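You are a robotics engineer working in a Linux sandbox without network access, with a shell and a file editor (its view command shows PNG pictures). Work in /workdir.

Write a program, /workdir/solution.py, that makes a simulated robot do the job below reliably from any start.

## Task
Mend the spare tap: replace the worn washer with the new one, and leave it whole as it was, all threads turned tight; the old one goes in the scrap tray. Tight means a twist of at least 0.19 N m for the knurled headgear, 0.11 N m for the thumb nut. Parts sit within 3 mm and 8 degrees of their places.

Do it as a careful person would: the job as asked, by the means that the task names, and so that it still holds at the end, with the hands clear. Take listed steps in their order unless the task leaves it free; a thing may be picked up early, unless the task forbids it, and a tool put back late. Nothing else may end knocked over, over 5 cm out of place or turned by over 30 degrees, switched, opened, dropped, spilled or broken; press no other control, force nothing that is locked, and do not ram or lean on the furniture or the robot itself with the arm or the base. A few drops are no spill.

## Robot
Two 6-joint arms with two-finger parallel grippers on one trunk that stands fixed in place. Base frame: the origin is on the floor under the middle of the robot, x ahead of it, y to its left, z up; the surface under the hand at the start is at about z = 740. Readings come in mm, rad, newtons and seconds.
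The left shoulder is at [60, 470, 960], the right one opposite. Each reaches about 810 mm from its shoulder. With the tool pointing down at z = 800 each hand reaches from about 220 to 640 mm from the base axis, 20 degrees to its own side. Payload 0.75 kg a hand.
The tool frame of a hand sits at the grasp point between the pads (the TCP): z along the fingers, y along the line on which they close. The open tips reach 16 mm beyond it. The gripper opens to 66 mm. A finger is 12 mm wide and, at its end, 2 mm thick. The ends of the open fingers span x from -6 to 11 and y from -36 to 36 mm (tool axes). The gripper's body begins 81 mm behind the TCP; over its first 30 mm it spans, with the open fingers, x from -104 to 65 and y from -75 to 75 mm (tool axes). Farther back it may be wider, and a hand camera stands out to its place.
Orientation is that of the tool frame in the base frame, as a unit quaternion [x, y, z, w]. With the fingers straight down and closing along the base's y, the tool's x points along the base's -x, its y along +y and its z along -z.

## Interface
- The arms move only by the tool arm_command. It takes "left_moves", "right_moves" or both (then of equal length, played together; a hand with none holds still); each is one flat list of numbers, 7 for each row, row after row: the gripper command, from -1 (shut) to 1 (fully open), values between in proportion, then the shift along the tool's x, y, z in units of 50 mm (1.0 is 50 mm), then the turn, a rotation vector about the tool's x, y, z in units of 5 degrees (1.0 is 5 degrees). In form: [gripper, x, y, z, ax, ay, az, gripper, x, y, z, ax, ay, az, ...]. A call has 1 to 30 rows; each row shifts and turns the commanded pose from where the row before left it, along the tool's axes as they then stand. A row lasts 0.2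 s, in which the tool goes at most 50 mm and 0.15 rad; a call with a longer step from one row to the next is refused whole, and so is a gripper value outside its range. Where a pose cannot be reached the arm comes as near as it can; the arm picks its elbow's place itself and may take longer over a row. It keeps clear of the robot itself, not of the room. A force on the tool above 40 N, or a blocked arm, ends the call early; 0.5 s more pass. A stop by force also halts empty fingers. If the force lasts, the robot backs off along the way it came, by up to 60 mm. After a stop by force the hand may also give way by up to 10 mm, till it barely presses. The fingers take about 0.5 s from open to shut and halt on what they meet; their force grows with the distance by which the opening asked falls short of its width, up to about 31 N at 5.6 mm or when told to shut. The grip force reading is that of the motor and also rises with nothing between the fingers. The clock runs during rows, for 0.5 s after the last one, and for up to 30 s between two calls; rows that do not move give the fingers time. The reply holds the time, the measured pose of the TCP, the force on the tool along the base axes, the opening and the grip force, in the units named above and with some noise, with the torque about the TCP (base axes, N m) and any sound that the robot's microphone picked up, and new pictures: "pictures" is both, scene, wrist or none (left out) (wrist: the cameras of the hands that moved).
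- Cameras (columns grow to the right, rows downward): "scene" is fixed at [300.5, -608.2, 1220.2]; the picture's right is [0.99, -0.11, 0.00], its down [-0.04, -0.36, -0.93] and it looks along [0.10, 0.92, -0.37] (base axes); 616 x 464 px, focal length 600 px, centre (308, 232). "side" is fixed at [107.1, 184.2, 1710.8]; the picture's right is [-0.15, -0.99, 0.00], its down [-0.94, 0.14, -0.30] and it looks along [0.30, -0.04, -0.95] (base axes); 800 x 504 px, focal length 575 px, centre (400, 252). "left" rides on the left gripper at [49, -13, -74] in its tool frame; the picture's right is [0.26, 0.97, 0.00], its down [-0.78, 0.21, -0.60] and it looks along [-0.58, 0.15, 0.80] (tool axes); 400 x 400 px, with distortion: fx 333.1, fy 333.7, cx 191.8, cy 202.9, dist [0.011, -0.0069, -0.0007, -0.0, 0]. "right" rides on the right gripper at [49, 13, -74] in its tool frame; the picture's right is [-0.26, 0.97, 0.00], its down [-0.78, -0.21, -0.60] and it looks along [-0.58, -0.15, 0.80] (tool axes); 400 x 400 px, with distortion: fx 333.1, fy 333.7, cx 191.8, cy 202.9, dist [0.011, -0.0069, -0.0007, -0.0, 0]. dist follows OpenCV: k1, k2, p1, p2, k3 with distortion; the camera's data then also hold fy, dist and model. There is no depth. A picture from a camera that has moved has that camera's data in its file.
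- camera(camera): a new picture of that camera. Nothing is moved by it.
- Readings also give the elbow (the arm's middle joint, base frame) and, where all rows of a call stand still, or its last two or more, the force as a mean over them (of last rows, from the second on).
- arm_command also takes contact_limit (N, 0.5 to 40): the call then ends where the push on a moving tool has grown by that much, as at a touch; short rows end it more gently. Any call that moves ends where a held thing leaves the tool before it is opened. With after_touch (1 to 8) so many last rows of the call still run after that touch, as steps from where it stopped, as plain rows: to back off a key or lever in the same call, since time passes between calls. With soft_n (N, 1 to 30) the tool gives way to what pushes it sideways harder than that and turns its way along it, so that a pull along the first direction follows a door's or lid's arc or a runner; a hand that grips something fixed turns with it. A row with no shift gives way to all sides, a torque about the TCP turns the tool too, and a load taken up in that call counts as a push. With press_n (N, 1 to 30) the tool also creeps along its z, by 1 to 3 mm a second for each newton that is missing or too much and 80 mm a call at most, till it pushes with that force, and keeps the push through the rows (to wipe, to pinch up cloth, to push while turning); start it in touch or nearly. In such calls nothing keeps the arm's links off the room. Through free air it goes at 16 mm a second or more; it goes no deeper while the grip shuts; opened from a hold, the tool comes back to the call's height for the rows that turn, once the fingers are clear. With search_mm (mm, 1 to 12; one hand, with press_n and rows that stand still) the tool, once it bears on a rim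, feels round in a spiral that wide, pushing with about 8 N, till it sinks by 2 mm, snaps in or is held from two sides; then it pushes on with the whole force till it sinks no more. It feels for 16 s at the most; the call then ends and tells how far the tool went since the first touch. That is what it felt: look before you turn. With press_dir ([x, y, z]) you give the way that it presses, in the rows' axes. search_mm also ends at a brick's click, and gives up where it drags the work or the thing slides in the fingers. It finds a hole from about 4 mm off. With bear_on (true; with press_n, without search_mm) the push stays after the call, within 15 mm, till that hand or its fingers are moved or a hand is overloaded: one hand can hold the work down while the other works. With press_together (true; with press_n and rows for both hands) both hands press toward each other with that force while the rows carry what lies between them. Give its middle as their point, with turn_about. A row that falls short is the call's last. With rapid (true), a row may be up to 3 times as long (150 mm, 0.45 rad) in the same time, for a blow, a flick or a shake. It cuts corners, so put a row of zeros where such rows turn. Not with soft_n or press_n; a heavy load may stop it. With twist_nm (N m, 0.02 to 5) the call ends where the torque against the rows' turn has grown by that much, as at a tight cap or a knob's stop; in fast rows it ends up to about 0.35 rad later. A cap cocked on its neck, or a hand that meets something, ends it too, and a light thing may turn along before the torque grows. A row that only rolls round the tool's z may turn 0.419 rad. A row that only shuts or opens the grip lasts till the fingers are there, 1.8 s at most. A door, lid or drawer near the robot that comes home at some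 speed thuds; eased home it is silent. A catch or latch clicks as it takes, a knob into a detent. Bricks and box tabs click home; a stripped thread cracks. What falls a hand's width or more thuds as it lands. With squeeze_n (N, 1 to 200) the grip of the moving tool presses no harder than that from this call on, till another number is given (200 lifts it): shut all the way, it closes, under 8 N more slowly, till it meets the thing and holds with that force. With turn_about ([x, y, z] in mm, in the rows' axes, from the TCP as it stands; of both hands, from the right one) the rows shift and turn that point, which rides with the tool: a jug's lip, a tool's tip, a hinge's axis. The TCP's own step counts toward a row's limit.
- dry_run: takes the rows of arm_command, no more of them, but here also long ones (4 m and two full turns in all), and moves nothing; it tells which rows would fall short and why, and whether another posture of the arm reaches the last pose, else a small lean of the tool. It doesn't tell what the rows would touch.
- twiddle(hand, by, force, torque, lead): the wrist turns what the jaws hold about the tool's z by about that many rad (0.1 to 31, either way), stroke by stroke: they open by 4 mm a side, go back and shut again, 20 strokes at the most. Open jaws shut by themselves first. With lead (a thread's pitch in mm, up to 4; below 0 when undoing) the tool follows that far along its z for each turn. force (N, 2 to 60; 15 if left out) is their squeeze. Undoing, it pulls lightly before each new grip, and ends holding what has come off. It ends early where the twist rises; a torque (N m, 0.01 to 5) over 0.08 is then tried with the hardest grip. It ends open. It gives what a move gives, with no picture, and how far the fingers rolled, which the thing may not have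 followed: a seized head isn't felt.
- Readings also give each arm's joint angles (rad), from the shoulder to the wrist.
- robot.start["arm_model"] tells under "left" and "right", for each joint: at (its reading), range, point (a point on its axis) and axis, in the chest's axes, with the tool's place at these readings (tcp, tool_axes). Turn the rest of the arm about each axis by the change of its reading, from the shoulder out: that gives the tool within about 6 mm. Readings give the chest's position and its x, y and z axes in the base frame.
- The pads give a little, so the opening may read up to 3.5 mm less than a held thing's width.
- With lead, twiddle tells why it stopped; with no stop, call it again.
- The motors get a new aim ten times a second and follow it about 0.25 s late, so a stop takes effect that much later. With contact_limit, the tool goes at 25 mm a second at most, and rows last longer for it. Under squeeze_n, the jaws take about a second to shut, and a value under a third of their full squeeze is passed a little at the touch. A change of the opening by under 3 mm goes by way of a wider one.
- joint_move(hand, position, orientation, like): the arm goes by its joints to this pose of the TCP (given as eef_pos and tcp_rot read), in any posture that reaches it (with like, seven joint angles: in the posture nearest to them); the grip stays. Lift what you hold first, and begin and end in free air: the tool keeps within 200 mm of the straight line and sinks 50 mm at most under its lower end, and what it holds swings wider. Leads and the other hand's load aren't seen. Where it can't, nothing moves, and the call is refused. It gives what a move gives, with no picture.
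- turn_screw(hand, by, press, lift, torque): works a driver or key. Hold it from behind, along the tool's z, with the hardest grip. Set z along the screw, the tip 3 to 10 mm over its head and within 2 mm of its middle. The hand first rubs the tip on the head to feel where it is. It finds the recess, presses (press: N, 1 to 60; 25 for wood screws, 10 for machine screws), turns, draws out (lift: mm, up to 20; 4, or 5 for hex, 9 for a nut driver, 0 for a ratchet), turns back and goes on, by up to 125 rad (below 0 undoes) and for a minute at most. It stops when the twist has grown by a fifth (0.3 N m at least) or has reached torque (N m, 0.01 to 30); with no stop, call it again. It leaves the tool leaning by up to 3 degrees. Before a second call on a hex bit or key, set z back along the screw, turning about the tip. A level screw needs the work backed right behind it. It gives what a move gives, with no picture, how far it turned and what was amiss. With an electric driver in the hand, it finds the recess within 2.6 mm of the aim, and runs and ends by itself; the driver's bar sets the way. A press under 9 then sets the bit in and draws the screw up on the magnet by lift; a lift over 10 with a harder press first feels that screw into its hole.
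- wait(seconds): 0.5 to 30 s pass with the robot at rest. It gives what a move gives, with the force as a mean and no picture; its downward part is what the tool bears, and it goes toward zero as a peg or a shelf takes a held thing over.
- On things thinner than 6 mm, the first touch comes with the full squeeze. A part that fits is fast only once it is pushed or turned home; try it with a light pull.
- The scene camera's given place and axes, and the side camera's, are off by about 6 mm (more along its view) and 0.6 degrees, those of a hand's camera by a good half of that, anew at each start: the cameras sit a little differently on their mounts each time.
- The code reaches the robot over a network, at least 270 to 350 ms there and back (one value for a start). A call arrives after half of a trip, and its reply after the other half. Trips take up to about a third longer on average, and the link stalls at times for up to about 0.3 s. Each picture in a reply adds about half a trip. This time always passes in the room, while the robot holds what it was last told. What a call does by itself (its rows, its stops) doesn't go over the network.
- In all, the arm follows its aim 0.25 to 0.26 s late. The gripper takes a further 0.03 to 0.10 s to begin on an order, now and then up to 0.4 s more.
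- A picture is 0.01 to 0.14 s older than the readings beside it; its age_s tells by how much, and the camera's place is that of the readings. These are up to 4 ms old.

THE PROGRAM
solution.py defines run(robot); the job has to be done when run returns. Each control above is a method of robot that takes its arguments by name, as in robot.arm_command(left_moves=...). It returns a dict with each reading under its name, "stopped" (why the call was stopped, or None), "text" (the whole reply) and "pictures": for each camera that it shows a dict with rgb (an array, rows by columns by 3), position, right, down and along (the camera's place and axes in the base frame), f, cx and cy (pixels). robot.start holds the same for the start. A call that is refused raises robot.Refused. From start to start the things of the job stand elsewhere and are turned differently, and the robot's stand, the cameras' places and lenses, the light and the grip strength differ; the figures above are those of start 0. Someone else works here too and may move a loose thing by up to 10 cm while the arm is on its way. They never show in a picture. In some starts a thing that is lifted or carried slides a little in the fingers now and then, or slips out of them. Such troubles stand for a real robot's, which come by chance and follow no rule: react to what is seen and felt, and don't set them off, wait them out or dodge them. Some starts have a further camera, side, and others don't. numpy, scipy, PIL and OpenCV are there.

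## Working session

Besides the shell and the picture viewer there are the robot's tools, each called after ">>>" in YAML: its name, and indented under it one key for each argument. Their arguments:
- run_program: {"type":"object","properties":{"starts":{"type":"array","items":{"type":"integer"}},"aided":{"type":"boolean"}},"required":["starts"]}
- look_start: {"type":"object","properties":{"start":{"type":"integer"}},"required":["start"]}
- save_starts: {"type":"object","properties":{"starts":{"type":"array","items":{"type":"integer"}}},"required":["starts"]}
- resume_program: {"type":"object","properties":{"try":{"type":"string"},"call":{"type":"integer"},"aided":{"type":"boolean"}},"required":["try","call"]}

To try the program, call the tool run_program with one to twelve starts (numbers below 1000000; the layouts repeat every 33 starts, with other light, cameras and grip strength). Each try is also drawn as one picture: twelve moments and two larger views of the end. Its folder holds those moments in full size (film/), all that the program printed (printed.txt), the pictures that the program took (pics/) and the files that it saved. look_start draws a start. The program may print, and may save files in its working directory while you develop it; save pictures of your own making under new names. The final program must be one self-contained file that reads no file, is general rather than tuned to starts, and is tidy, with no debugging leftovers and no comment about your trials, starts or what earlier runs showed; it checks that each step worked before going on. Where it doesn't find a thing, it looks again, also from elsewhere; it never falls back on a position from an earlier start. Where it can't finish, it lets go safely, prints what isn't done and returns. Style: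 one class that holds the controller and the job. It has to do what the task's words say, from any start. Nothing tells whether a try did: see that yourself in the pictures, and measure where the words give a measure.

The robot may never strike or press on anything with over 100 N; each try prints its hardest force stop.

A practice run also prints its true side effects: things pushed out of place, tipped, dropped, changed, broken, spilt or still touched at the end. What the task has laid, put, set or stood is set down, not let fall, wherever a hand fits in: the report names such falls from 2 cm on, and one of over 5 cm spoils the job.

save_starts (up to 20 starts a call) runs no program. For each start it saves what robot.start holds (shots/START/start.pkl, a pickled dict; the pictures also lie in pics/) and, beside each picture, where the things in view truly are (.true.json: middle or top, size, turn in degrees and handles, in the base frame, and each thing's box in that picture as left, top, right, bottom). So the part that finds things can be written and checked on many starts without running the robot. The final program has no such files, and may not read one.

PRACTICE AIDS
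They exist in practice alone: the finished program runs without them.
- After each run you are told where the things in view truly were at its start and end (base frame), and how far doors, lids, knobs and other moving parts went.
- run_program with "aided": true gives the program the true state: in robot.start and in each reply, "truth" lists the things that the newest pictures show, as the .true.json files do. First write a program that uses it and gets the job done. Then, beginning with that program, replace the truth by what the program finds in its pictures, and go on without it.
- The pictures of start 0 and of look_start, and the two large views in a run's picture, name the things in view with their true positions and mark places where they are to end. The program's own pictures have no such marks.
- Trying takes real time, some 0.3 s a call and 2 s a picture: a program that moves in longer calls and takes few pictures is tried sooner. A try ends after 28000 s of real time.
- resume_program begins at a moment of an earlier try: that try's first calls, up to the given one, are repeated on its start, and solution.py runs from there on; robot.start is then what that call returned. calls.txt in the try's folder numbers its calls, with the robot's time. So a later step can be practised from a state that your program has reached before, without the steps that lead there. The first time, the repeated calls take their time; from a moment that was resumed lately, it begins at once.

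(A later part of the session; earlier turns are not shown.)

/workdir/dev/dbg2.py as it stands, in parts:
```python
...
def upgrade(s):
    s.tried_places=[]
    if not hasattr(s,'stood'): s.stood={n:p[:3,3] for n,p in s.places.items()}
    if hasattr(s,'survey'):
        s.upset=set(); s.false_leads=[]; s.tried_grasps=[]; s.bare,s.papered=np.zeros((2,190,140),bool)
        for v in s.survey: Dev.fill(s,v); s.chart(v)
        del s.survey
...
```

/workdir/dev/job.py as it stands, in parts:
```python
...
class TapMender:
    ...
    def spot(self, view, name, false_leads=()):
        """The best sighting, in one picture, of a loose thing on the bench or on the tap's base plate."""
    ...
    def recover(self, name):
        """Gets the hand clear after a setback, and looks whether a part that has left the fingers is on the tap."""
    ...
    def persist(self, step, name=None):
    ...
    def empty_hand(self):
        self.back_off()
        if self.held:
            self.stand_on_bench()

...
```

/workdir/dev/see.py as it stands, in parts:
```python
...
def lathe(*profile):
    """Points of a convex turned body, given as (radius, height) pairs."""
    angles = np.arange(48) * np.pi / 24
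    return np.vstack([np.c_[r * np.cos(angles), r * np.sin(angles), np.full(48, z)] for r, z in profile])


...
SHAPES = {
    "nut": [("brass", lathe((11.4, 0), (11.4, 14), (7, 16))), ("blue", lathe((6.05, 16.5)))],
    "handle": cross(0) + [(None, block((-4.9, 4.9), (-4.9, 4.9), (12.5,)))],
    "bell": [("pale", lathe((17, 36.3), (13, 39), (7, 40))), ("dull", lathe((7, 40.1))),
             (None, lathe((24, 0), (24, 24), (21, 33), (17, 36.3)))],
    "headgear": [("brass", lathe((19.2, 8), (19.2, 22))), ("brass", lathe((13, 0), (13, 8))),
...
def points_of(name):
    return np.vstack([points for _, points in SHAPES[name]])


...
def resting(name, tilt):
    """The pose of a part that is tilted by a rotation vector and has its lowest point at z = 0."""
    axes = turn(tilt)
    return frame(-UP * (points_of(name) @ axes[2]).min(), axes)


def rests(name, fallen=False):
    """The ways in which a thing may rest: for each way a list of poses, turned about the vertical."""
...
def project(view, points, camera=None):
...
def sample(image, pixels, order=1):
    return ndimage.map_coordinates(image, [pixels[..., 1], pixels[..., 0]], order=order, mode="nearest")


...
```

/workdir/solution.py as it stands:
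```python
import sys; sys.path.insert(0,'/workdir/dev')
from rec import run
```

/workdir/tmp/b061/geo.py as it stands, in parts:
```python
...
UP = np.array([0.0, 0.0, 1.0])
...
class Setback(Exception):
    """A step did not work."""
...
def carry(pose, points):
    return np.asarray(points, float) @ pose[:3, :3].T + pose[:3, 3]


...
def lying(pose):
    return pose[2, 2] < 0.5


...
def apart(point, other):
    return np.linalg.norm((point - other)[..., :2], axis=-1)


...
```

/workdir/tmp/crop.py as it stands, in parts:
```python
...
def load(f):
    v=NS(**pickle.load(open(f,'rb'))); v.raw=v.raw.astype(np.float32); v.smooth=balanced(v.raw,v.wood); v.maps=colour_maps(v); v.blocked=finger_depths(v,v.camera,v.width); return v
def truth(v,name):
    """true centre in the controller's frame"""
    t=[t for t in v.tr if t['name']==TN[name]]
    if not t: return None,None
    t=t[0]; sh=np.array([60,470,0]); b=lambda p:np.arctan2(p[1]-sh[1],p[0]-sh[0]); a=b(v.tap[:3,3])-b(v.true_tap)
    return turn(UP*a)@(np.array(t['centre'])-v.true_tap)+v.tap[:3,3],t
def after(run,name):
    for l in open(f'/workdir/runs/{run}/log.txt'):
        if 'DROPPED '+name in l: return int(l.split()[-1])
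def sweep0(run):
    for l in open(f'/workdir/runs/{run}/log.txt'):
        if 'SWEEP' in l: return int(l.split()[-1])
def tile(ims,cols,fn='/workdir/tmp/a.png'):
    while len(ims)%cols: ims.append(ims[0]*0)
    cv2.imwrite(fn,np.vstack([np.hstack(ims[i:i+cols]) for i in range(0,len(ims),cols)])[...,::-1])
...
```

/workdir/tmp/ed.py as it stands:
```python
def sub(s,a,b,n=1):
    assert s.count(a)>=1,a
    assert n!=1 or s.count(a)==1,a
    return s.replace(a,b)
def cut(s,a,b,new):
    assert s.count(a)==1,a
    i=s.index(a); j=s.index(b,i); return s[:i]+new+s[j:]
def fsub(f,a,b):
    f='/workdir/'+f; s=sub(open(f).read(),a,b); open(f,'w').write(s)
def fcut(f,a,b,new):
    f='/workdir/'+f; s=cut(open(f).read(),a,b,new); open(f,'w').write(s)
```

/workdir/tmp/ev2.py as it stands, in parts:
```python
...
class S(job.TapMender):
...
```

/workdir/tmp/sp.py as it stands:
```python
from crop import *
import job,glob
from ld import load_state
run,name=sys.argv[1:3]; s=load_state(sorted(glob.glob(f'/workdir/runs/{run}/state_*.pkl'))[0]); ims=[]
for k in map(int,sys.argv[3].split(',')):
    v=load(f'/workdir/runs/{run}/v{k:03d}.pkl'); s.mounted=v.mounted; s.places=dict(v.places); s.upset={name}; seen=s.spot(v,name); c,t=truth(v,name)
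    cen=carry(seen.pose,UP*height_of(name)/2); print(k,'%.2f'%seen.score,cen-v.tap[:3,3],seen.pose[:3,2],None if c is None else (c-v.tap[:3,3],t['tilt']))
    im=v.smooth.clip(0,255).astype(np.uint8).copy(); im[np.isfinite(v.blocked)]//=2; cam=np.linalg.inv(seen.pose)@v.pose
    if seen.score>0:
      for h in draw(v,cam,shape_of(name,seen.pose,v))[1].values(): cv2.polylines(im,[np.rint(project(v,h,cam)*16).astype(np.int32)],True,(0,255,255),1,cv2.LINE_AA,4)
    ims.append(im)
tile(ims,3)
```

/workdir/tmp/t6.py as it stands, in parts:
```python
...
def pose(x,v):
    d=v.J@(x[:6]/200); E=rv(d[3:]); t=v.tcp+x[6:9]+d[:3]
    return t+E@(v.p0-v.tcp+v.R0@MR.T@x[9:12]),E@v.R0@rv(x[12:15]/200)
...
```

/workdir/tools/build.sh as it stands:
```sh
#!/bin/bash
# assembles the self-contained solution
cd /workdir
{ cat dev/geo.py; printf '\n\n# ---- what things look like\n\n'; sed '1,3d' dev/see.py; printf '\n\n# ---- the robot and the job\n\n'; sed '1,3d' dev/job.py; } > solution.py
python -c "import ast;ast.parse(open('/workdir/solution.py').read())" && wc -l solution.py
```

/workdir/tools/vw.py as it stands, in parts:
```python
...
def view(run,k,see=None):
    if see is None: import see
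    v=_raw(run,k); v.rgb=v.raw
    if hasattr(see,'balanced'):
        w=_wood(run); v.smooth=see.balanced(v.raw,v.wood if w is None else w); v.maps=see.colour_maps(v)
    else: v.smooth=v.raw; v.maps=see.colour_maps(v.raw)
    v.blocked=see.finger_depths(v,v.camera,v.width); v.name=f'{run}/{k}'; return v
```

View /workdir/tmp/a.png

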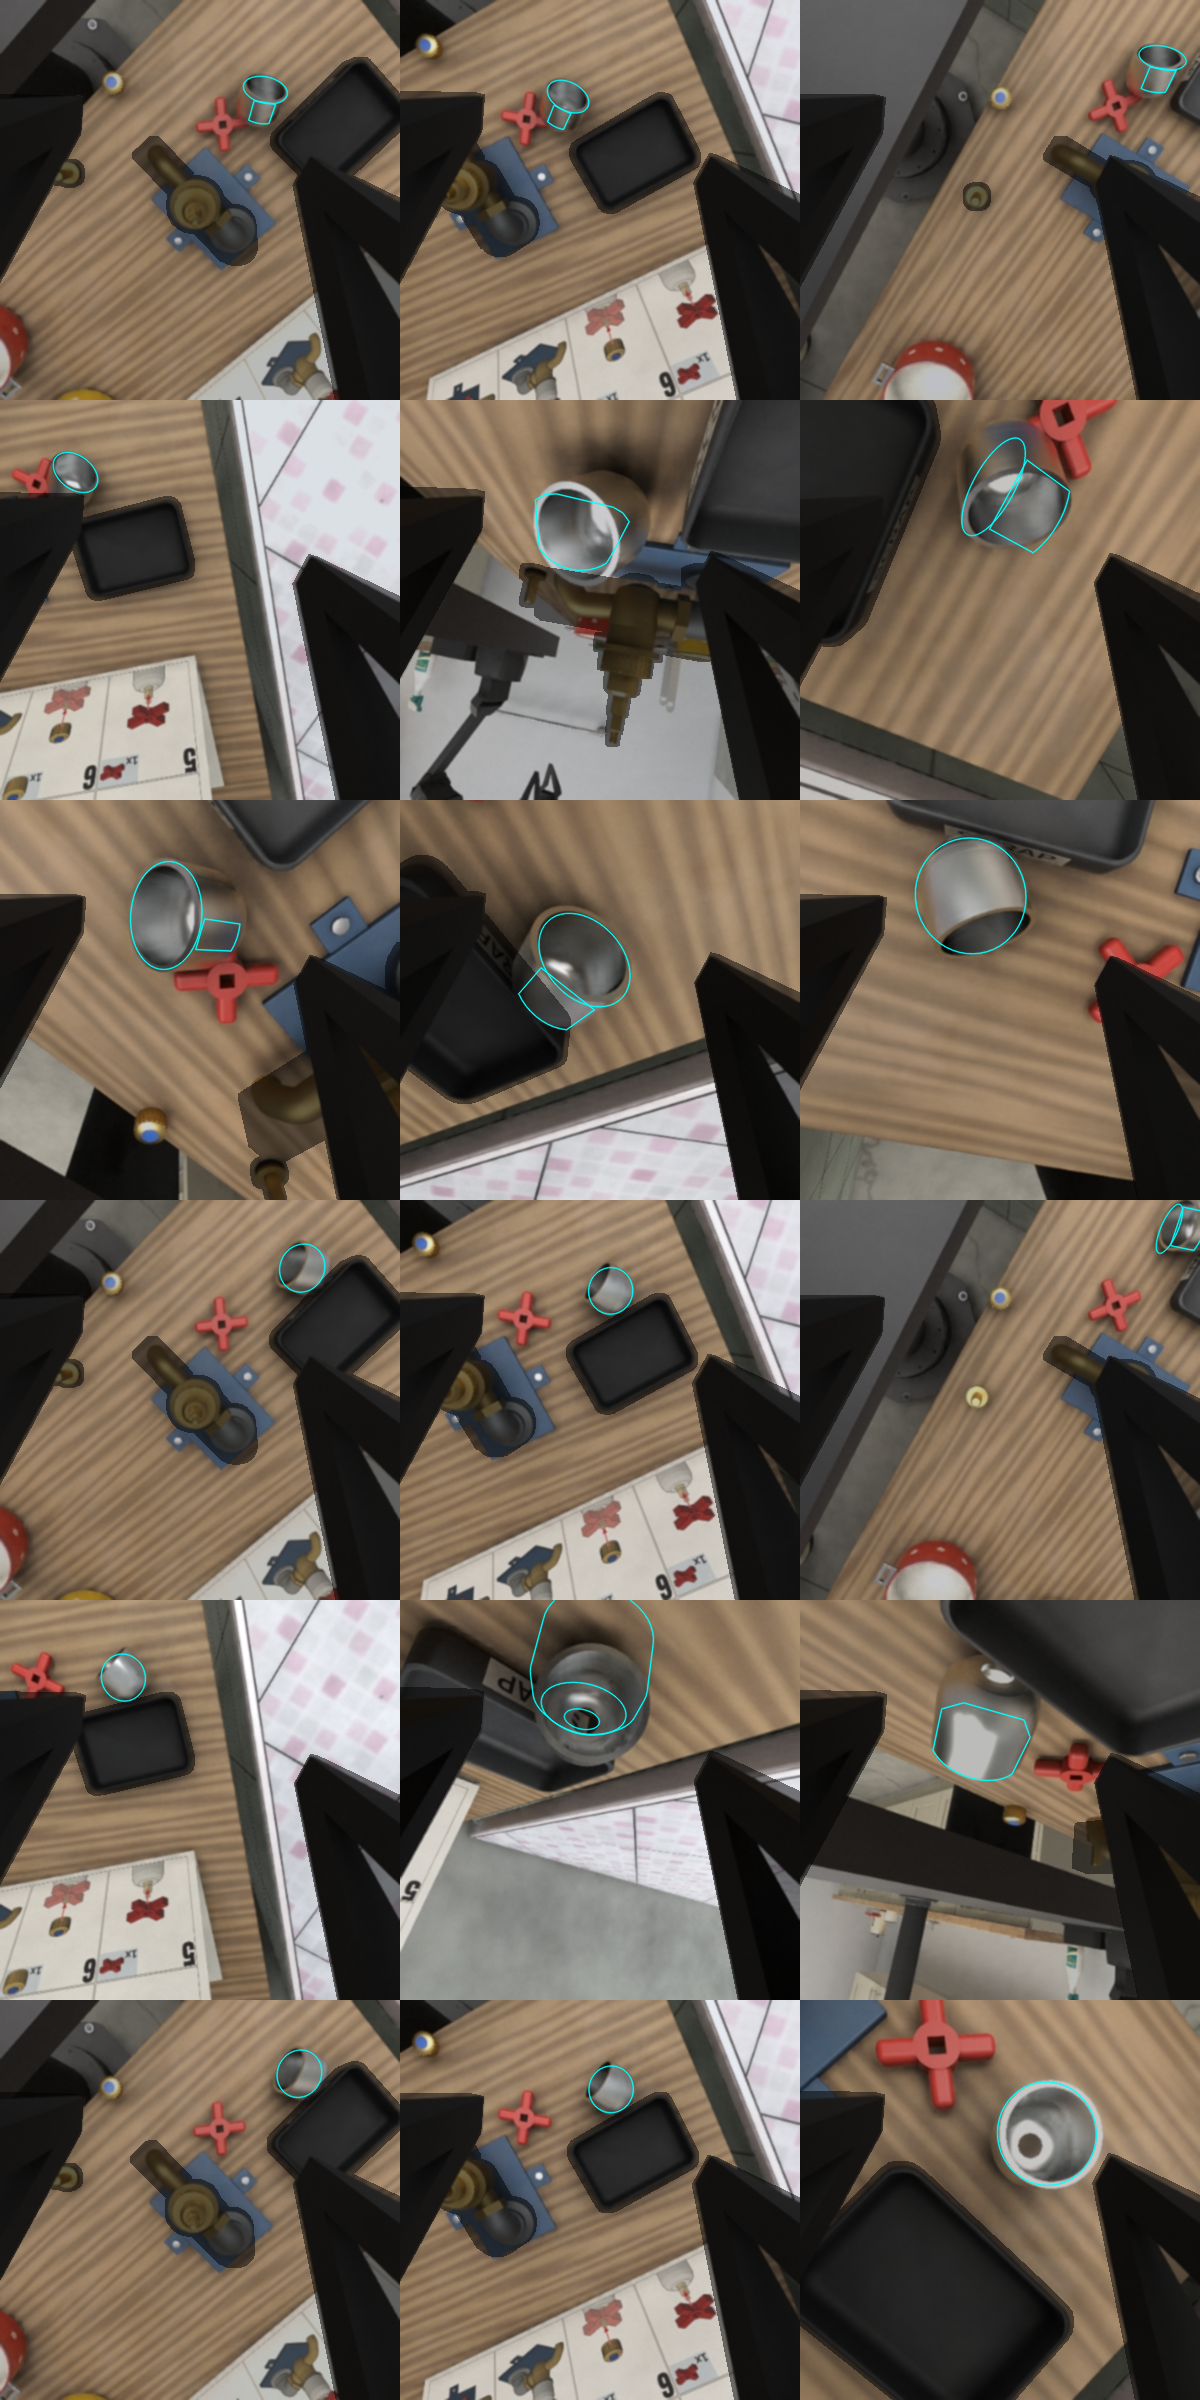

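```bash
cd /workdir/tmp && cat > e7.py <<'E'
from ed import *
fcut('dev/see.py','    points = lathe((24, 0), (24, 12)','def resting(','''    points, sight = points_of(name), carry(np.linalg.inv(pose), view.pose[:3, 3]) - 20 * UP
    normals = np.vstack([points - np.outer(points[:, 2].clip(0, 21), UP), -UP])
    normals, sight = normals / np.linalg.norm(normals, axis=1, keepdims=True), sight / np.linalg.norm(sight)
    skyward = (normals @ sight > 0) & ((2 * np.outer(normals @ sight, np.ones(3)) * normals - sight) @ pose[2, :3] > SKY)
    pieces = [points[skyward[:-1]]] * int(skyward.sum() > 12) + [lathe((21 + 3 * skyward[-1], 0))] * int(sight[2] < -0.1)
    return [("grey", piece) for piece in pieces or [points]]
SKY=-0.3

''')
E
python e7.py; cat > q3.py <<'E'
from crop import *
import job,see,time
from ev2 import S
sets=[]
for n in (1,6,9,20,23):
    run=f'056_start{n}'; k0=after(run,'bell'); sets.append((run,list(range(k0,k0+4))+list(range(sweep0(run),sweep0(run)+10))))
sets+=[('066_start9',[32,33,34,36,37,52,53]),('066_start9',[56,57,58]),('066_start9',[64,65,66,67,68,70,71,91,92,93]),('065_start23',[41])]
data=[]
for run,ks in sets:
    st=pickle.load(open(sorted(glob.glob(f'/workdir/runs/{run}/state_*.pkl'))[0],'rb')); L=[]
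    for k in ks:
        try: v=load(f'/workdir/runs/{run}/v{k:03d}.pkl')
        except FileNotFoundError: continue
        c,t=truth(v,'bell')
        if c is None: continue
        p=project(v,c)
        if not ((p>25)&(p<375)).all() or np.isfinite(sample(v.blocked,p[None],0))[0]: continue
        L.append((k,v,v.blocked.copy(),c,t))
    data.append((run,st,L))
import dbg2
for sky in map(float,sys.argv[1:]):
    see.SKY=sky; print('SKY',sky); good=tot=0
    for run,st,L in data:
        out=[]
        for k,v,b,c,t in L:
            v.blocked=b.copy(); s=S(v,st); dbg2.upgrade(s); s.upset={'bell'}; s.places.pop('bell',None); seen=s.spot(v,'bell')
            cen=carry(seen.pose,UP*20); tilt=np.degrees(np.arccos(seen.pose[2,2])); d=apart(cen,c); az=np.degrees(np.arctan2(seen.pose[1,2],seen.pose[0,2]))
            out.append(f'{k}:{seen.score:.2f}'+(f'/t{tilt:.0f}a{az:.0f}' if d<20 else 'X')); tot+=1; good+=d<9 and abs(tilt-t['tilt'])<25
        print(run,L and L[0][4]['tilt'],' '.join(out),flush=True)
    print(good,tot)
E
(timeout 500 python q3.py -0.2 > q3a.txt 2>&1 &) ; timeout 500 python q3.py -0.45 > q3b.txt 2>&1; sleep 5; cat q3a.txt q3b.txt
```

```text
SKY -0.2
056_start1 112 30:0.38X 50:0.65/t90a139 51:0.72/t90a-43 54:0.78/t90a-30 55:0.76/t112a-39 56:0.69/t112a-41 59:0.73/t132a-127
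056_start6 90 30:0.39/t112a97 50:0.78/t90a-51 51:0.77/t90a48 52:0.82/t90a-52 54:0.76/t90a-46 55:0.78/t90a-51 56:0.82/t90a-55 59:0.80/t90a-49
056_start9 131 29:0.61/t132a149 30:0.82/t132a-58 50:0.74/t132a-90 51:0.75/t132a-91 52:0.64/t0a99 55:0.78X 56:0.74/t132a-93 57:0.48/t90a85
056_start20 180 29:0.71/t180a18 30:0.41X 50:0.55/t180a80 51:0.57/t180a-179 52:0.52/t180a82 54:0.78/t180a-130 55:0.75/t180a-64 56:0.63/t180a-68 57:0.58/t132a15
056_start23 180 30:0.37X 51:0.81/t180a146 55:0.84/t180a54 56:0.84/t180a91 57:0.60/t132a44 59:0.83/t180a-114
066_start9 131 32:0.72/t132a-57 33:0.71/t132a-58 34:0.79/t132a-58 36:0.76/t90a69 37:0.26X 52:0.70/t132a-56 53:0.67/t132a-56
066_start9 179 56:0.84/t180a142 57:0.84/t180a-137 58:0.78/t180a-9
066_start9 112 64:0.73/t112a29 65:0.51/t112a-60 66:0.70/t132a108 67:0.74/t180a-72 70:0.73/t132a-108 71:0.54/t0a-16 91:0.54/t112a29 92:0.69/t132a118 93:0.74/t180a-69
065_start23 132 41:0.67X
39 58
SKY -0.45
056_start1 112 30:0.37X 50:0.77/t112a-42 51:0.71/t112a-42 54:0.75/t112a-35 55:0.67/t112a146 56:0.70/t112a160 59:0.73/t112a-33
056_start6 90 30:0.40/t90a136 50:0.82/t112a-41 51:0.81/t90a-49 52:0.75/t90a-50 54:0.82/t90a-50 55:0.77/t90a-50 56:0.79/t90a-54 59:0.77/t90a142
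056_start9 131 29:0.62X 30:0.75/t132a-58 50:0.68/t112a140 51:0.71/t132a-86 52:0.64/t0a99 55:0.67X 56:0.76/t132a-84 57:0.48/t112a106
056_start20 180 29:0.71/t180a18 30:0.39X 50:0.55/t180a80 51:0.57/t180a-179 52:0.52/t180a82 54:0.78/t180a-130 55:0.75/t180a-64 56:0.63/t180a-68 57:0.58/t132a15
056_start23 180 30:0.38X 51:0.81/t180a146 55:0.84/t180a54 56:0.84/t180a91 57:0.60/t132a44 59:0.83/t180a-114
066_start9 131 32:0.67/t112a160 33:0.65/t132a-70 34:0.70/t132a160 36:0.73/t180a-150 37:0.26X 52:0.70/t132a-57 53:0.68/t132a-57
066_start9 179 56:0.84/t180a142 57:0.84/t180a-137 58:0.78/t180a-9
066_start9 112 64:0.76/t90a-77 65:0.51/t112a-154 66:0.68/t180a36 67:0.74/t180a-72 70:0.83/t90a30 71:0.54/t0a-16 91:0.00X 92:0.68/t112a29 93:0.74/t180a-69
065_start23 132 41:0.67X
39 58
```

```bash
cd /workdir/tmp && cat > e8.py <<'E'
from ed import *
fcut('dev/see.py','    points, sight = points_of(name), carry(','def resting(','''    points = points_of(name)
    normals = unit(np.vstack([points - np.outer(points[:, 2].clip(0, 21), UP), -UP]))  # the last is that of the rim
    sight = unit(carry(np.linalg.inv(pose), view.pose[:3, 3]) - 20 * UP)
    facing = normals @ sight
    skyward = (facing > 0) & ((2 * facing[:, None] * normals - sight) @ pose[2, :3] > -0.2)
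    flank, mouth = points[skyward[:-1]], lathe((24 if skyward[-1] else 21, 0))
    pieces = [piece for piece, shows in ((flank, len(flank) > 12), (mouth, facing[-1] > 0.1)) if shows]
    return [("grey", piece) for piece in pieces or [points]]


''')
fsub('dev/geo.py','def turn(vector):','''def unit(vectors):
    return vectors / (np.linalg.norm(vectors, axis=-1, keepdims=True) + 1e-12)


def turn(vector):''')
fsub('dev/job.py','axes=axes / np.linalg.norm(axes, axis=1, keepdims=True),','axes=unit(axes),')
fsub('dev/see.py','normals = along[:, ::-1] * [-1, 1] / (np.linalg.norm(along, axis=1, keepdims=True) + 1e-9)','normals = unit(along[:, ::-1] * [-1, 1])')
fsub('dev/see.py','across = 2 * along[:, ::-1] * [-1, 1] / (np.linalg.norm(along, axis=1, keepdims=True) + 1e-9)','across = 2 * unit(along[:, ::-1] * [-1, 1])')
fsub('dev/see.py','normals = along[:, ::-1] * [-1, 1] / np.linalg.norm(along, axis=1, keepdims=True)','normals = unit(along[:, ::-1] * [-1, 1])')
fsub('dev/see.py','np.tile((end - start) / np.linalg.norm(end - start), (count, 1))','np.tile(unit(end - start), (count, 1))')
fcut('dev/job.py','    def persist(self, step, name=None):','    def empty_hand(','''    def persist(self, step, name=None):
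        """Tries a step again and again; a loose part that keeps giving trouble is searched for anew."""
        self.false_leads, self.tried_grasps, self.tried_places = [], [], []
        for attempt in range(14):
            try:
                if attempt:
                    self.recover(name)
                if attempt % 4 == 3 and name in self.places:
                    self.false_leads.append(self.places.pop(name)[:3, 3])
                return step(name) if name else step()
            except (Setback, np.linalg.LinAlgError) as trouble:
                print(f"Setback: {trouble}.")
        raise Setback("a step keeps failing")

''')
fsub('dev/see.py','''    colour, points = ("grey", points_of(name)) if name == "bell" and lying(rests[0]) else SHAPES[name][0]
''','''    material, points = ("grey", points_of(name)) if name == "bell" and lying(rests[0]) else SHAPES[name][0]
''')
fsub('dev/see.py','colour = view.maps[colour] * np.isinf','colour = view.maps[material] * np.isinf')
fsub('dev/see.py','''    areas = [(name, area) for name, area in areas if name == shape[0][0] or cv2.erode(area.astype(np.uint8), np.ones((5, 5))).any()]
''','''    areas = [(name, area) for name, area in areas if name == shape[0][0] or cv2.erode(np.uint8(area), np.ones((5, 5))).any()]
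''')
E
python e8.py; python sp.py 066_start9 bell 32,33,53,64,56; cd ..; tools/build.sh; awk 'length>132{print FILENAME": "FNR": "length}' solution.py; grep -n "SKY\|print(" solution.py; cat tmp/reg.py | head -30
```

```text
32 0.72 [-21.73 118.11  24.29] [ 0.4  -0.63 -0.67] (array([-24.39, 117.13,  25.  ]), 131)
33 0.64 [-23.16 115.78  24.29] [ 0.27 -0.69 -0.67] (array([-24.39, 117.13,  25.  ]), 131)
53 0.67 [-22.7  116.19  24.29] [ 0.41 -0.62 -0.67] (array([-24.39, 117.13,  25.  ]), 131)
64 0.73 [-11.15 176.36  24.3 ] [ 0.81  0.45 -0.37] (array([-14.08, 175.08,  25.  ]), 112)
56 0.84 [-36.23 144.76  20.05] [-0.  0. -1.] (array([-37.25, 143.2 ,  20.  ]), 179)
1534 solution.py
solution.py: 492: 134
solution.py: 669: 134
1504:                print(f"Setback: {trouble}.")
1527:            print("The tap is mended.")
1529:            print(f"Stopped because {trouble}. Not done: {', '.join(step[0] for step in steps)}.")
import sys,glob,pickle,numpy as np
sys.path.insert(0,sys.argv[1])
from job import *
out={}
for run in sorted(glob.glob('/workdir/runs/052_*')+glob.glob('/workdir/runs/055_*')):
    marks=[l.split('MARK')[1].split() for l in open(run+'/log.txt') if 'MARK' in l]
    for m in marks[:11]:
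        if m[0]=='withdraw': continue
        name=' '.join(m[1:-1]).strip("(',)"); s=TapMender.__new__(TapMender); s.__dict__.update(pickle.load(open(f'{run}/state_{m[-1]}.pkl','rb')))
        if not hasattr(s,'bare') or not hasattr(s,'stood'): continue
        s.tried_grasps=[]
        try:
            if m[0]=='put_on' and name in s.places: p=s.best_grasp(name); r=np.r_[p[:2,3],np.degrees([yaw_of(p),lean_of(p)])]
            elif m[0]=='take_off' and name in('nut','bell','headgear'):
                s.held=name; s.mounted=[x for x in s.mounted if x!=name]; s.in_hand=np.linalg.inv(s.gripping(name,s.on_axis(0),0))@upright(s.on_axis(0)); p,y=s.free_place(name); r=np.r_[p[:2],np.degrees(y),0]
            else: continue
        except Setback as e: r=np.zeros(4)
        out[run[-11:],m[0],name]=r
pickle.dump(out,open(sys.argv[2],'wb'))
```

```bash
cd /workdir/tmp && cat > e9.py <<'E'
from ed import *
fsub('dev/job.py','except (Setback, np.linalg.LinAlgError) as trouble:','except (Setback, ValueError, cv2.error) as trouble:')
E
python e9.py; cd ..; tools/build.sh; sed -n '492p;669p' solution.py; python -c "import numpy as np; print(issubclass(np.linalg.LinAlgError,ValueError))"; for f in geo see job; do cp dev/$f.py tmp/${f}_069.py; done; cp solution.py tmp/solution_069.py
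```

```text
1534 solution.py
    return nudged(fit.pose, -np.linalg.solve(information, slopes.T @ fit.errors / 0.3)), np.linalg.cholesky((weight + weight.T) / 2).T
        if joints is None or (joints - offsets < arm.limits[:, 0] + 0.03).any() or (joints - offsets > arm.limits[:, 1] - 0.03).any():
True
```

>>> run_program:
  starts: [112,113,114,115,116,117,118,119,120,121,122,123]

```text
start 112: the program ran to its end; ended at 1131 s after 515 calls; force stops 0; side effects: none; picture: runs/069_start112/film.png
truly, at the start (base frame, mm): new washer middle [325.0, 65.0, 759.0], turned -42.0 degrees; bell cover middle [436.0, 100.0, 838.0], turned -90.0 degrees; cross handle middle [436.0, 100.0, 870.0], turned -90.0 degrees; thumb nut middle [436.0, 100.0, 885.0], turned -90.0 degrees; scrap top [491.0, 265.0, 744.0], turned -88.0 degrees; red tin middle [391.0, -235.0, 763.0], turned 0.0 degrees; scrap tray middle [491.0, 265.0, 753.0], turned -88.0 degrees
truly, at the end (base frame, mm): new washer middle [437.0, 100.0, 817.0], turned -30.0 degrees; bell cover middle [437.0, 100.0, 838.0], turned -90.0 degrees; cross handle middle [436.0, 100.0, 870.0], turned -89.0 degrees; thumb nut middle [436.0, 100.0, 885.0], turned 69.0 degrees; worn washer middle [493.0, 263.0, 763.0], turned -71.0 degrees; scrap top [493.0, 265.0, 744.0], turned -88.0 degrees; scrap tray middle [493.0, 265.0, 753.0], turned -88.0 degrees; long spoon middle [334.0, -451.0, 757.0], turned -90.0 degrees; spoon rest middle [334.0, -448.0, 748.0], turned -90.0 degrees; rice rack middle [431.0, -375.0, 755.0], turned -90.0 degrees; red tin middle [391.0, -235.0, 763.0], turned 0.0 degrees; divider middle [441.0, -541.0, 755.0], turned -30.0 degrees
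The tap is mended.

start 113: the program ran to its end; ended at 1139 s after 531 calls; force stops 0; side effects: none; picture: runs/069_start113/film.png
truly, at the start (base frame, mm): new washer middle [316.0, 21.0, 759.0], turned -55.0 degrees; bell cover middle [436.0, 100.0, 838.0], turned -90.0 degrees; cross handle middle [436.0, 100.0, 870.0], turned -90.0 degrees; thumb nut middle [436.0, 100.0, 885.0], turned -90.0 degrees; scrap top [491.0, 265.0, 744.0], turned -88.0 degrees; red tin middle [391.0, -235.0, 763.0], turned 0.0 degrees; yellow tin middle [571.0, -235.0, 763.0], turned 0.0 degrees; scrap tray middle [491.0, 265.0, 753.0], turned -88.0 degrees; tap leaflet middle [716.0, 110.0, 873.0], turned -80.0 degrees
truly, at the end (base frame, mm): new washer middle [436.0, 99.0, 817.0], turned -38.0 degrees; bell cover middle [436.0, 99.0, 838.0], turned -91.0 degrees; cross handle middle [436.0, 100.0, 870.0], turned -91.0 degrees; thumb nut middle [436.0, 100.0, 885.0], turned 65.0 degrees; scrap top [492.0, 265.0, 744.0], turned -88.0 degrees; scrap tray middle [492.0, 265.0, 753.0], turned -88.0 degrees; long spoon middle [334.0, -451.0, 757.0], turned -90.0 degrees; spoon rest middle [334.0, -448.0, 748.0], turned -90.0 degrees; rice rack middle [431.0, -375.0, 755.0], turned -90.0 degrees; red tin middle [391.0, -235.0, 763.0], turned 0.0 degrees; divider middle [441.0, -541.0, 755.0], turned -30.0 degrees
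The tap is mended.

start 114: the program ran to its end; ended at 1107 s after 532 calls; force stops 0; side effects: none; picture: runs/069_start114/film.png
truly, at the start (base frame, mm): new washer middle [405.0, -63.0, 759.0], turned -104.0 degrees; bell cover middle [336.0, 100.0, 838.0], turned -90.0 degrees; cross handle middle [336.0, 100.0, 870.0], turned -90.0 degrees; knurled headgear middle [336.0, 100.0, 848.0], turned -90.0 degrees; thumb nut middle [336.0, 100.0, 885.0], turned -90.0 degrees; scrap top [391.0, 265.0, 744.0], turned -88.0 degrees; red tin middle [291.0, -235.0, 763.0], turned 0.0 degrees; yellow tin middle [471.0, -235.0, 763.0], turned 0.0 degrees; scrap tray middle [391.0, 265.0, 753.0], turned -88.0 degrees; tap leaflet middle [679.0, 62.0, 873.0], turned -91.0 degrees; rice rack middle [331.0, -375.0, 755.0], turned -90.0 degrees
truly, at the end (base frame, mm): new washer middle [336.0, 99.0, 817.0], turned -101.0 degrees; bell cover middle [336.0, 100.0, 838.0], turned -90.0 degrees; cross handle middle [336.0, 100.0, 870.0], turned -84.0 degrees; knurled headgear middle [336.0, 100.0, 848.0], turned 6.0 degrees; thumb nut middle [336.0, 100.0, 885.0], turned 60.0 degrees; worn washer middle [391.0, 264.0, 763.0], turned -69.0 degrees; scrap top [392.0, 264.0, 744.0], turned -88.0 degrees; scrap tray middle [392.0, 264.0, 753.0], turned -88.0 degrees; long spoon middle [234.0, -451.0, 757.0], turned -90.0 degrees; spoon rest middle [234.0, -448.0, 748.0], turned -90.0 degrees; rice rack middle [331.0, -375.0, 755.0], turned -90.0 degrees; divider middle [341.0, -541.0, 755.0], turned -30.0 degrees; red tin middle [291.0, -235.0, 763.0], turned 0.0 degrees; tiffin frame middle [446.0, -450.0, 820.0], turned -90.0 degrees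; yellow tin middle [471.0, -235.0, 763.0], turned 0.0 degrees
The tap is mended.

start 115: the program ran to its end; ended at 1181 s after 549 calls; force stops 0; side effects: none; picture: runs/069_start115/film.png
truly, at the start (base frame, mm): new washer middle [477.0, -7.0, 759.0], turned 34.0 degrees; bell cover middle [336.0, 100.0, 838.0], turned -90.0 degrees; cross handle middle [336.0, 100.0, 870.0], turned -90.0 degrees; thumb nut middle [336.0, 100.0, 885.0], turned -90.0 degrees; scrap top [391.0, 265.0, 744.0], turned -88.0 degrees; red tin middle [291.0, -235.0, 763.0], turned 0.0 degrees; yellow tin middle [471.0, -235.0, 763.0], turned 0.0 degrees; tap leaflet middle [619.0, 124.0, 873.0], turned -90.0 degrees; scrap tray middle [391.0, 265.0, 753.0], turned -88.0 degrees
truly, at the end (base frame, mm): new washer middle [337.0, 99.0, 817.0], turned 14.0 degrees; bell cover middle [336.0, 99.0, 838.0], turned -88.0 degrees; cross handle middle [336.0, 100.0, 870.0], turned -86.0 degrees; thumb nut middle [336.0, 100.0, 885.0], turned 63.0 degrees; worn washer middle [391.0, 265.0, 763.0], turned -67.0 degrees; scrap top [391.0, 265.0, 744.0], turned -88.0 degrees; scrap tray middle [391.0, 265.0, 753.0], turned -88.0 degrees; long spoon middle [234.0, -451.0, 757.0], turned -90.0 degrees; spoon rest middle [234.0, -448.0, 748.0], turned -90.0 degrees; rice rack middle [331.0, -375.0, 755.0], turned -90.0 degrees; divider middle [341.0, -541.0, 755.0], turned -30.0 degrees; red tin middle [291.0, -235.0, 763.0], turned 0.0 degrees; tiffin frame middle [446.0, -450.0, 820.0], turned -90.0 degrees; tap leaflet middle [619.0, 124.0, 873.0], turned -90.0 degrees; yellow tin middle [471.0, -235.0, 763.0], turned 0.0 degrees
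Setback: the nut slipped in the fingers.
The tap is mended.

start 116: the program ran to its end; ended at 3305 s after 1281 calls; force stops 1, the hardest at 40 N; side effects: none; picture: runs/069_start116/film.png
truly, at the start (base frame, mm): new washer middle [233.0, 64.0, 759.0], turned 62.0 degrees; bell cover middle [336.0, 100.0, 838.0], turned -90.0 degrees; cross handle middle [336.0, 100.0, 870.0], turned -90.0 degrees; thumb nut middle [336.0, 100.0, 885.0], turned -90.0 degrees; scrap top [391.0, 265.0, 744.0], turned -88.0 degrees; red tin middle [291.0, -235.0, 763.0], turned 0.0 degrees; yellow tin middle [471.0, -235.0, 763.0], turned 0.0 degrees; tap leaflet middle [601.0, 130.0, 873.0], turned -83.0 degrees; scrap tray middle [391.0, 265.0, 753.0], turned -88.0 degrees; rice rack middle [331.0, -375.0, 755.0], turned -90.0 degrees
truly, at the end (base frame, mm): new washer middle [337.0, 100.0, 817.0], turned -2.0 degrees; bell cover middle [309.0, -24.0, 764.0], turned -35.0 degrees; cross handle middle [310.0, 233.0, 756.0], turned 84.0 degrees; knurled headgear middle [336.0, 100.0, 848.0], turned 96.0 degrees; thumb nut middle [289.0, 226.0, 748.0], turned 75.0 degrees; worn washer middle [396.0, 264.0, 763.0], turned -100.0 degrees; scrap top [395.0, 265.0, 744.0], turned -90.0 degrees; scrap tray middle [395.0, 265.0, 753.0], turned -90.0 degrees; long spoon middle [234.0, -451.0, 757.0], turned -90.0 degrees; spoon rest middle [234.0, -448.0, 748.0], turned -90.0 degrees; rice rack middle [331.0, -375.0, 755.0], turned -90.0 degrees; divider middle [341.0, -541.0, 755.0], turned -30.0 degrees; red tin middle [291.0, -235.0, 763.0], turned 0.0 degrees; tap leaflet middle [601.0, 130.0, 873.0], turned -83.0 degrees; tiffin frame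 middle [446.0, -450.0, 820.0], turned -90.0 degrees; yellow tin middle [471.0, -235.0, 763.0], turned 0.0 degrees
Setback: a place is out of reach.
Setback: the headgear needs a better grip.
Setback: something is in the way of the headgear.
Setback: the headgear is not where it was seen.
Setback: the headgear does not go on.
Setback: the headgear needs a better grip.
Setback: the headgear needs a better grip.
Setback: the headgear needs a better grip.
Setback: the headgear needs a better grip.
Setback: the bell slipped in the fingers.
Setback: the bell is not where it was seen.
Setback: the arm was stopped on its way.
Setback: a place is out of reach.
Setback: a place is out of reach.
Setback: a place is out of reach.
Setback: a place is out of reach.
Setback: the bell needs a better grip.
Setback: the fingers missed the bell.
Setback: the bell needs a better grip.
Setback: the bell needs a better grip.
Setback: there is no room on the bench.
Setback: there is no room on the bench.
Setback: there is no room on the bench.
Stopped because a step keeps failing. Not done: fitting the bell, fitting the handle, fitting the nut.
Setback: there is no room on the bench.
Setback: there is no room on the bench.
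Setback: there is no room on the bench.
Setback: there is no room on the bench.
Setback: there is no room on the bench.
Setback: there is no room on the bench.
Setback: there is no room on the bench.
Setback: there is no room on the bench.
Setback: there is no room on the bench.
Setback: there is no room on the bench.
Setback: there is no room on the bench.
Setback: there is no room on the bench.
Setback: there is no room on the bench.
Setback: there is no room on the bench.

start 117: the program ran to its end; ended at 1142 s after 522 calls; force stops 0; side effects: none; picture: runs/069_start117/film.png
truly, at the start (base frame, mm): new washer middle [368.0, -89.0, 759.0], turned -51.0 degrees; bell cover middle [336.0, 100.0, 838.0], turned -90.0 degrees; cross handle middle [336.0, 100.0, 870.0], turned -90.0 degrees; thumb nut middle [336.0, 100.0, 885.0], turned -90.0 degrees; scrap top [391.0, 265.0, 744.0], turned -88.0 degrees; red tin middle [291.0, -235.0, 763.0], turned 0.0 degrees; scrap tray middle [391.0, 265.0, 753.0], turned -88.0 degrees; yellow tin middle [471.0, -235.0, 763.0], turned 0.0 degrees; tap leaflet middle [619.0, 121.0, 873.0], turned -87.0 degrees
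truly, at the end (base frame, mm): new washer middle [336.0, 99.0, 817.0], turned -42.0 degrees; bell cover middle [337.0, 99.0, 838.0], turned -89.0 degrees; cross handle middle [336.0, 100.0, 870.0], turned -85.0 degrees; thumb nut middle [336.0, 100.0, 885.0], turned 64.0 degrees; worn washer middle [391.0, 265.0, 763.0], turned -69.0 degrees; scrap top [391.0, 265.0, 744.0], turned -88.0 degrees; scrap tray middle [391.0, 265.0, 753.0], turned -88.0 degrees; long spoon middle [234.0, -451.0, 757.0], turned -90.0 degrees; spoon rest middle [234.0, -448.0, 748.0], turned -90.0 degrees; rice rack middle [331.0, -375.0, 755.0], turned -90.0 degrees; divider middle [341.0, -541.0, 755.0], turned -30.0 degrees; red tin middle [291.0, -235.0, 763.0], turned 0.0 degrees; tiffin frame middle [446.0, -450.0, 820.0], turned -90.0 degrees; tap leaflet middle [619.0, 121.0, 873.0], turned -87.0 degrees; yellow tin middle [471.0, -235.0, 763.0], turned 0.0 degrees
The tap is mended.

start 118: the program ran to its end; ended at 1235 s after 571 calls; force stops 0; side effects: none; picture: runs/069_start118/film.png
truly, at the start (base frame, mm): new washer middle [299.0, 225.0, 759.0], turned -176.0 degrees; bell cover middle [336.0, 100.0, 838.0], turned -90.0 degrees; cross handle middle [336.0, 100.0, 870.0], turned -90.0 degrees; thumb nut middle [336.0, 100.0, 885.0], turned -90.0 degrees; scrap top [391.0, 265.0, 744.0], turned -88.0 degrees; red tin middle [291.0, -235.0, 763.0], turned 0.0 degrees; scrap tray middle [391.0, 265.0, 753.0], turned -88.0 degrees; yellow tin middle [471.0, -235.0, 763.0], turned 0.0 degrees; tap leaflet middle [665.0, 59.0, 873.0], turned -92.0 degrees
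truly, at the end (base frame, mm): new washer middle [337.0, 100.0, 817.0], turned 175.0 degrees; bell cover middle [337.0, 99.0, 838.0], turned -75.0 degrees; cross handle middle [336.0, 100.0, 870.0], turned -90.0 degrees; thumb nut middle [336.0, 100.0, 885.0], turned 62.0 degrees; worn washer middle [392.0, 263.0, 763.0], turned -68.0 degrees; scrap top [391.0, 265.0, 744.0], turned -88.0 degrees; scrap tray middle [391.0, 265.0, 753.0], turned -88.0 degrees; long spoon middle [234.0, -451.0, 757.0], turned -90.0 degrees; spoon rest middle [234.0, -448.0, 748.0], turned -90.0 degrees; rice rack middle [331.0, -375.0, 755.0], turned -90.0 degrees; divider middle [341.0, -541.0, 755.0], turned -30.0 degrees; red tin middle [291.0, -235.0, 763.0], turned 0.0 degrees; tiffin frame middle [446.0, -450.0, 820.0], turned -90.0 degrees; yellow tin middle [471.0, -235.0, 763.0], turned 0.0 degrees
Setback: the headgear needs a better grip.
The tap is mended.

start 119: the program ran to its end; ended at 1145 s after 532 calls; force stops 0; side effects: none; picture: runs/069_start119/film.png
truly, at the start (base frame, mm): new washer middle [358.0, -5.0, 759.0], turned -90.0 degrees; bell cover middle [336.0, 100.0, 838.0], turned -90.0 degrees; cross handle middle [336.0, 100.0, 870.0], turned -90.0 degrees; thumb nut middle [336.0, 100.0, 885.0], turned -90.0 degrees; scrap top [391.0, 265.0, 744.0], turned -88.0 degrees; scrap tray middle [391.0, 265.0, 753.0], turned -88.0 degrees; tap leaflet middle [603.0, 65.0, 873.0], turned -99.0 degrees; red tin middle [291.0, -235.0, 763.0], turned 0.0 degrees; yellow tin middle [471.0, -235.0, 763.0], turned 0.0 degrees
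truly, at the end (base frame, mm): new washer middle [337.0, 99.0, 817.0], turned -85.0 degrees; bell cover middle [337.0, 100.0, 838.0], turned -68.0 degrees; cross handle middle [336.0, 100.0, 870.0], turned -90.0 degrees; thumb nut middle [336.0, 100.0, 885.0], turned 60.0 degrees; worn washer middle [394.0, 263.0, 763.0], turned -66.0 degrees; scrap top [393.0, 265.0, 744.0], turned -88.0 degrees; scrap tray middle [393.0, 265.0, 753.0], turned -88.0 degrees; long spoon middle [234.0, -451.0, 757.0], turned -90.0 degrees; spoon rest middle [234.0, -448.0, 748.0], turned -90.0 degrees; rice rack middle [331.0, -375.0, 755.0], turned -90.0 degrees; divider middle [341.0, -541.0, 755.0], turned -30.0 degrees; red tin middle [291.0, -235.0, 763.0], turned 0.0 degrees; tiffin frame middle [446.0, -450.0, 820.0], turned -90.0 degrees; tap leaflet middle [603.0, 65.0, 873.0], turned -99.0 degrees; yellow tin middle [471.0, -235.0, 763.0], turned 0.0 degrees
Setback: the bell slipped in the fingers.
The tap is mended.

start 120: the program ran to its end; ended at 1127 s after 515 calls; force stops 0; side effects: none; picture: runs/069_start120/film.png
truly, at the start (base frame, mm): new washer middle [409.0, -33.0, 759.0], turned 21.0 degrees; bell cover middle [386.0, 100.0, 838.0], turned -90.0 degrees; cross handle middle [386.0, 100.0, 870.0], turned -90.0 degrees; thumb nut middle [386.0, 100.0, 885.0], turned -90.0 degrees; scrap top [441.0, 265.0, 744.0], turned -88.0 degrees; red tin middle [341.0, -235.0, 763.0], turned 0.0 degrees; yellow tin middle [521.0, -235.0, 763.0], turned 0.0 degrees; scrap tray middle [441.0, 265.0, 753.0], turned -88.0 degrees; tap leaflet middle [662.0, 83.0, 873.0], turned -86.0 degrees; rice rack middle [381.0, -375.0, 755.0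], turned -90.0 degrees
truly, at the end (base frame, mm): new washer middle [386.0, 99.0, 817.0], turned 28.0 degrees; bell cover middle [387.0, 100.0, 838.0], turned -90.0 degrees; cross handle middle [386.0, 100.0, 870.0], turned -89.0 degrees; thumb nut middle [386.0, 100.0, 885.0], turned 79.0 degrees; worn washer middle [443.0, 263.0, 763.0], turned -69.0 degrees; scrap top [443.0, 264.0, 744.0], turned -88.0 degrees; scrap tray middle [443.0, 264.0, 753.0], turned -88.0 degrees; long spoon middle [284.0, -451.0, 757.0], turned -90.0 degrees; spoon rest middle [284.0, -448.0, 748.0], turned -90.0 degrees; rice rack middle [381.0, -375.0, 755.0], turned -90.0 degrees; red tin middle [341.0, -235.0, 763.0], turned 0.0 degrees; divider middle [391.0, -541.0, 755.0], turned -30.0 degrees; tiffin frame middle [496.0, -450.0, 820.0], turned -90.0 degrees
The tap is mended.

start 121: the program ran to its end; ended at 1265 s after 595 calls; force stops 0; side effects: none; picture: runs/069_start121/film.png
truly, at the start (base frame, mm): new washer middle [324.0, -92.0, 759.0], turned 77.0 degrees; bell cover middle [386.0, 150.0, 838.0], turned -90.0 degrees; cross handle middle [386.0, 150.0, 870.0], turned -90.0 degrees; thumb nut middle [386.0, 150.0, 885.0], turned -90.0 degrees; scrap top [441.0, 315.0, 744.0], turned -88.0 degrees; red tin middle [341.0, -185.0, 763.0], turned 0.0 degrees; scrap tray middle [441.0, 315.0, 753.0], turned -88.0 degrees; yellow tin middle [521.0, -185.0, 763.0], turned 0.0 degrees; tap leaflet middle [676.0, 137.0, 873.0], turned -93.0 degrees; rice rack middle [381.0, -325.0, 755.0], turned -90.0 degrees
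truly, at the end (base frame, mm): new washer middle [386.0, 149.0, 817.0], turned 98.0 degrees; bell cover middle [386.0, 149.0, 838.0], turned -90.0 degrees; cross handle middle [386.0, 150.0, 870.0], turned 175.0 degrees; thumb nut middle [386.0, 150.0, 885.0], turned 70.0 degrees; worn washer middle [443.0, 314.0, 763.0], turned -68.0 degrees; scrap top [443.0, 314.0, 744.0], turned -88.0 degrees; scrap tray middle [443.0, 314.0, 753.0], turned -88.0 degrees; long spoon middle [284.0, -401.0, 757.0], turned -90.0 degrees; spoon rest middle [284.0, -398.0, 748.0], turned -90.0 degrees; divider middle [391.0, -491.0, 755.0], turned -30.0 degrees; rice rack middle [381.0, -325.0, 755.0], turned -90.0 degrees; tiffin frame middle [496.0, -400.0, 820.0], turned -90.0 degrees; red tin middle [341.0, -185.0, 763.0], turned 0.0 degrees; tap leaflet middle [676.0, 137.0, 873.0], turned -93.0 degrees
Setback: the headgear needs a better grip.
The tap is mended.

start 122: the program ran to its end; ended at 1106 s after 514 calls; force stops 0; side effects: none; picture: runs/069_start122/film.png
truly, at the start (base frame, mm): new washer middle [329.0, 55.0, 759.0], turned 132.0 degrees; bell cover middle [336.0, 150.0, 838.0], turned -90.0 degrees; cross handle middle [336.0, 150.0, 870.0], turned -90.0 degrees; thumb nut middle [336.0, 150.0, 885.0], turned -90.0 degrees; scrap top [391.0, 315.0, 744.0], turned -88.0 degrees; scrap tray middle [391.0, 315.0, 753.0], turned -88.0 degrees; red tin middle [291.0, -185.0, 763.0], turned 0.0 degrees; yellow tin middle [471.0, -185.0, 763.0], turned 0.0 degrees; tap leaflet middle [599.0, 142.0, 873.0], turned -84.0 degrees; rice rack middle [331.0, -325.0, 755.0], turned -90.0 degrees
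truly, at the end (base frame, mm): new washer middle [337.0, 149.0, 817.0], turned 124.0 degrees; bell cover middle [336.0, 149.0, 838.0], turned -90.0 degrees; cross handle middle [336.0, 150.0, 870.0], turned -91.0 degrees; thumb nut middle [336.0, 150.0, 885.0], turned 63.0 degrees; worn washer middle [392.0, 314.0, 763.0], turned -51.0 degrees; scrap top [391.0, 315.0, 744.0], turned -88.0 degrees; scrap tray middle [391.0, 315.0, 753.0], turned -88.0 degrees; long spoon middle [234.0, -401.0, 757.0], turned -90.0 degrees; spoon rest middle [234.0, -398.0, 748.0], turned -90.0 degrees; divider middle [341.0, -491.0, 755.0], turned -30.0 degrees; rice rack middle [331.0, -325.0, 755.0], turned -90.0 degrees; tiffin frame middle [446.0, -400.0, 820.0], turned -90.0 degrees; tap leaflet middle [599.0, 142.0, 873.0], turned -84.0 degrees; red tin middle [291.0, -185.0, 763.0], turned 0.0 degrees
The tap is mended.

start 123: the program ran to its end; ended at 1118 s after 528 calls; force stops 0; side effects: none; picture: runs/069_start123/film.png
truly, at the start (base frame, mm): new washer middle [348.0, -13.0, 759.0], turned 124.0 degrees; bell cover middle [336.0, 100.0, 838.0], turned -90.0 degrees; cross handle middle [336.0, 100.0, 870.0], turned -90.0 degrees; knurled headgear middle [336.0, 100.0, 848.0], turned -90.0 degrees; thumb nut middle [336.0, 100.0, 885.0], turned -90.0 degrees; scrap top [391.0, 265.0, 744.0], turned -88.0 degrees; red tin middle [291.0, -235.0, 763.0], turned 0.0 degrees; yellow tin middle [471.0, -235.0, 763.0], turned 0.0 degrees; scrap tray middle [391.0, 265.0, 753.0], turned -88.0 degrees
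truly, at the end (base frame, mm): new washer middle [337.0, 100.0, 817.0], turned 130.0 degrees; bell cover middle [337.0, 99.0, 838.0], turned -89.0 degrees; cross handle middle [336.0, 100.0, 870.0], turned -84.0 degrees; thumb nut middle [336.0, 100.0, 885.0], turned 94.0 degrees; worn washer middle [392.0, 264.0, 763.0], turned -88.0 degrees; scrap top [392.0, 265.0, 744.0], turned -88.0 degrees; scrap tray middle [392.0, 265.0, 753.0], turned -88.0 degrees; long spoon middle [234.0, -451.0, 757.0], turned -90.0 degrees; spoon rest middle [234.0, -448.0, 748.0], turned -90.0 degrees; rice rack middle [331.0, -375.0, 755.0], turned -90.0 degrees; divider middle [341.0, -541.0, 755.0], turned -30.0 degrees; red tin middle [291.0, -235.0, 763.0], turned 0.0 degrees; tiffin frame middle [446.0, -450.0, 820.0], turned -90.0 degrees; tap leaflet middle [631.0, 124.0, 873.0], turned -93.0 degrees; yellow tin middle [471.0, -235.0, 763.0], turned 0.0 degrees
Setback: the worn washer slipped in the fingers.
The tap is mended.
```

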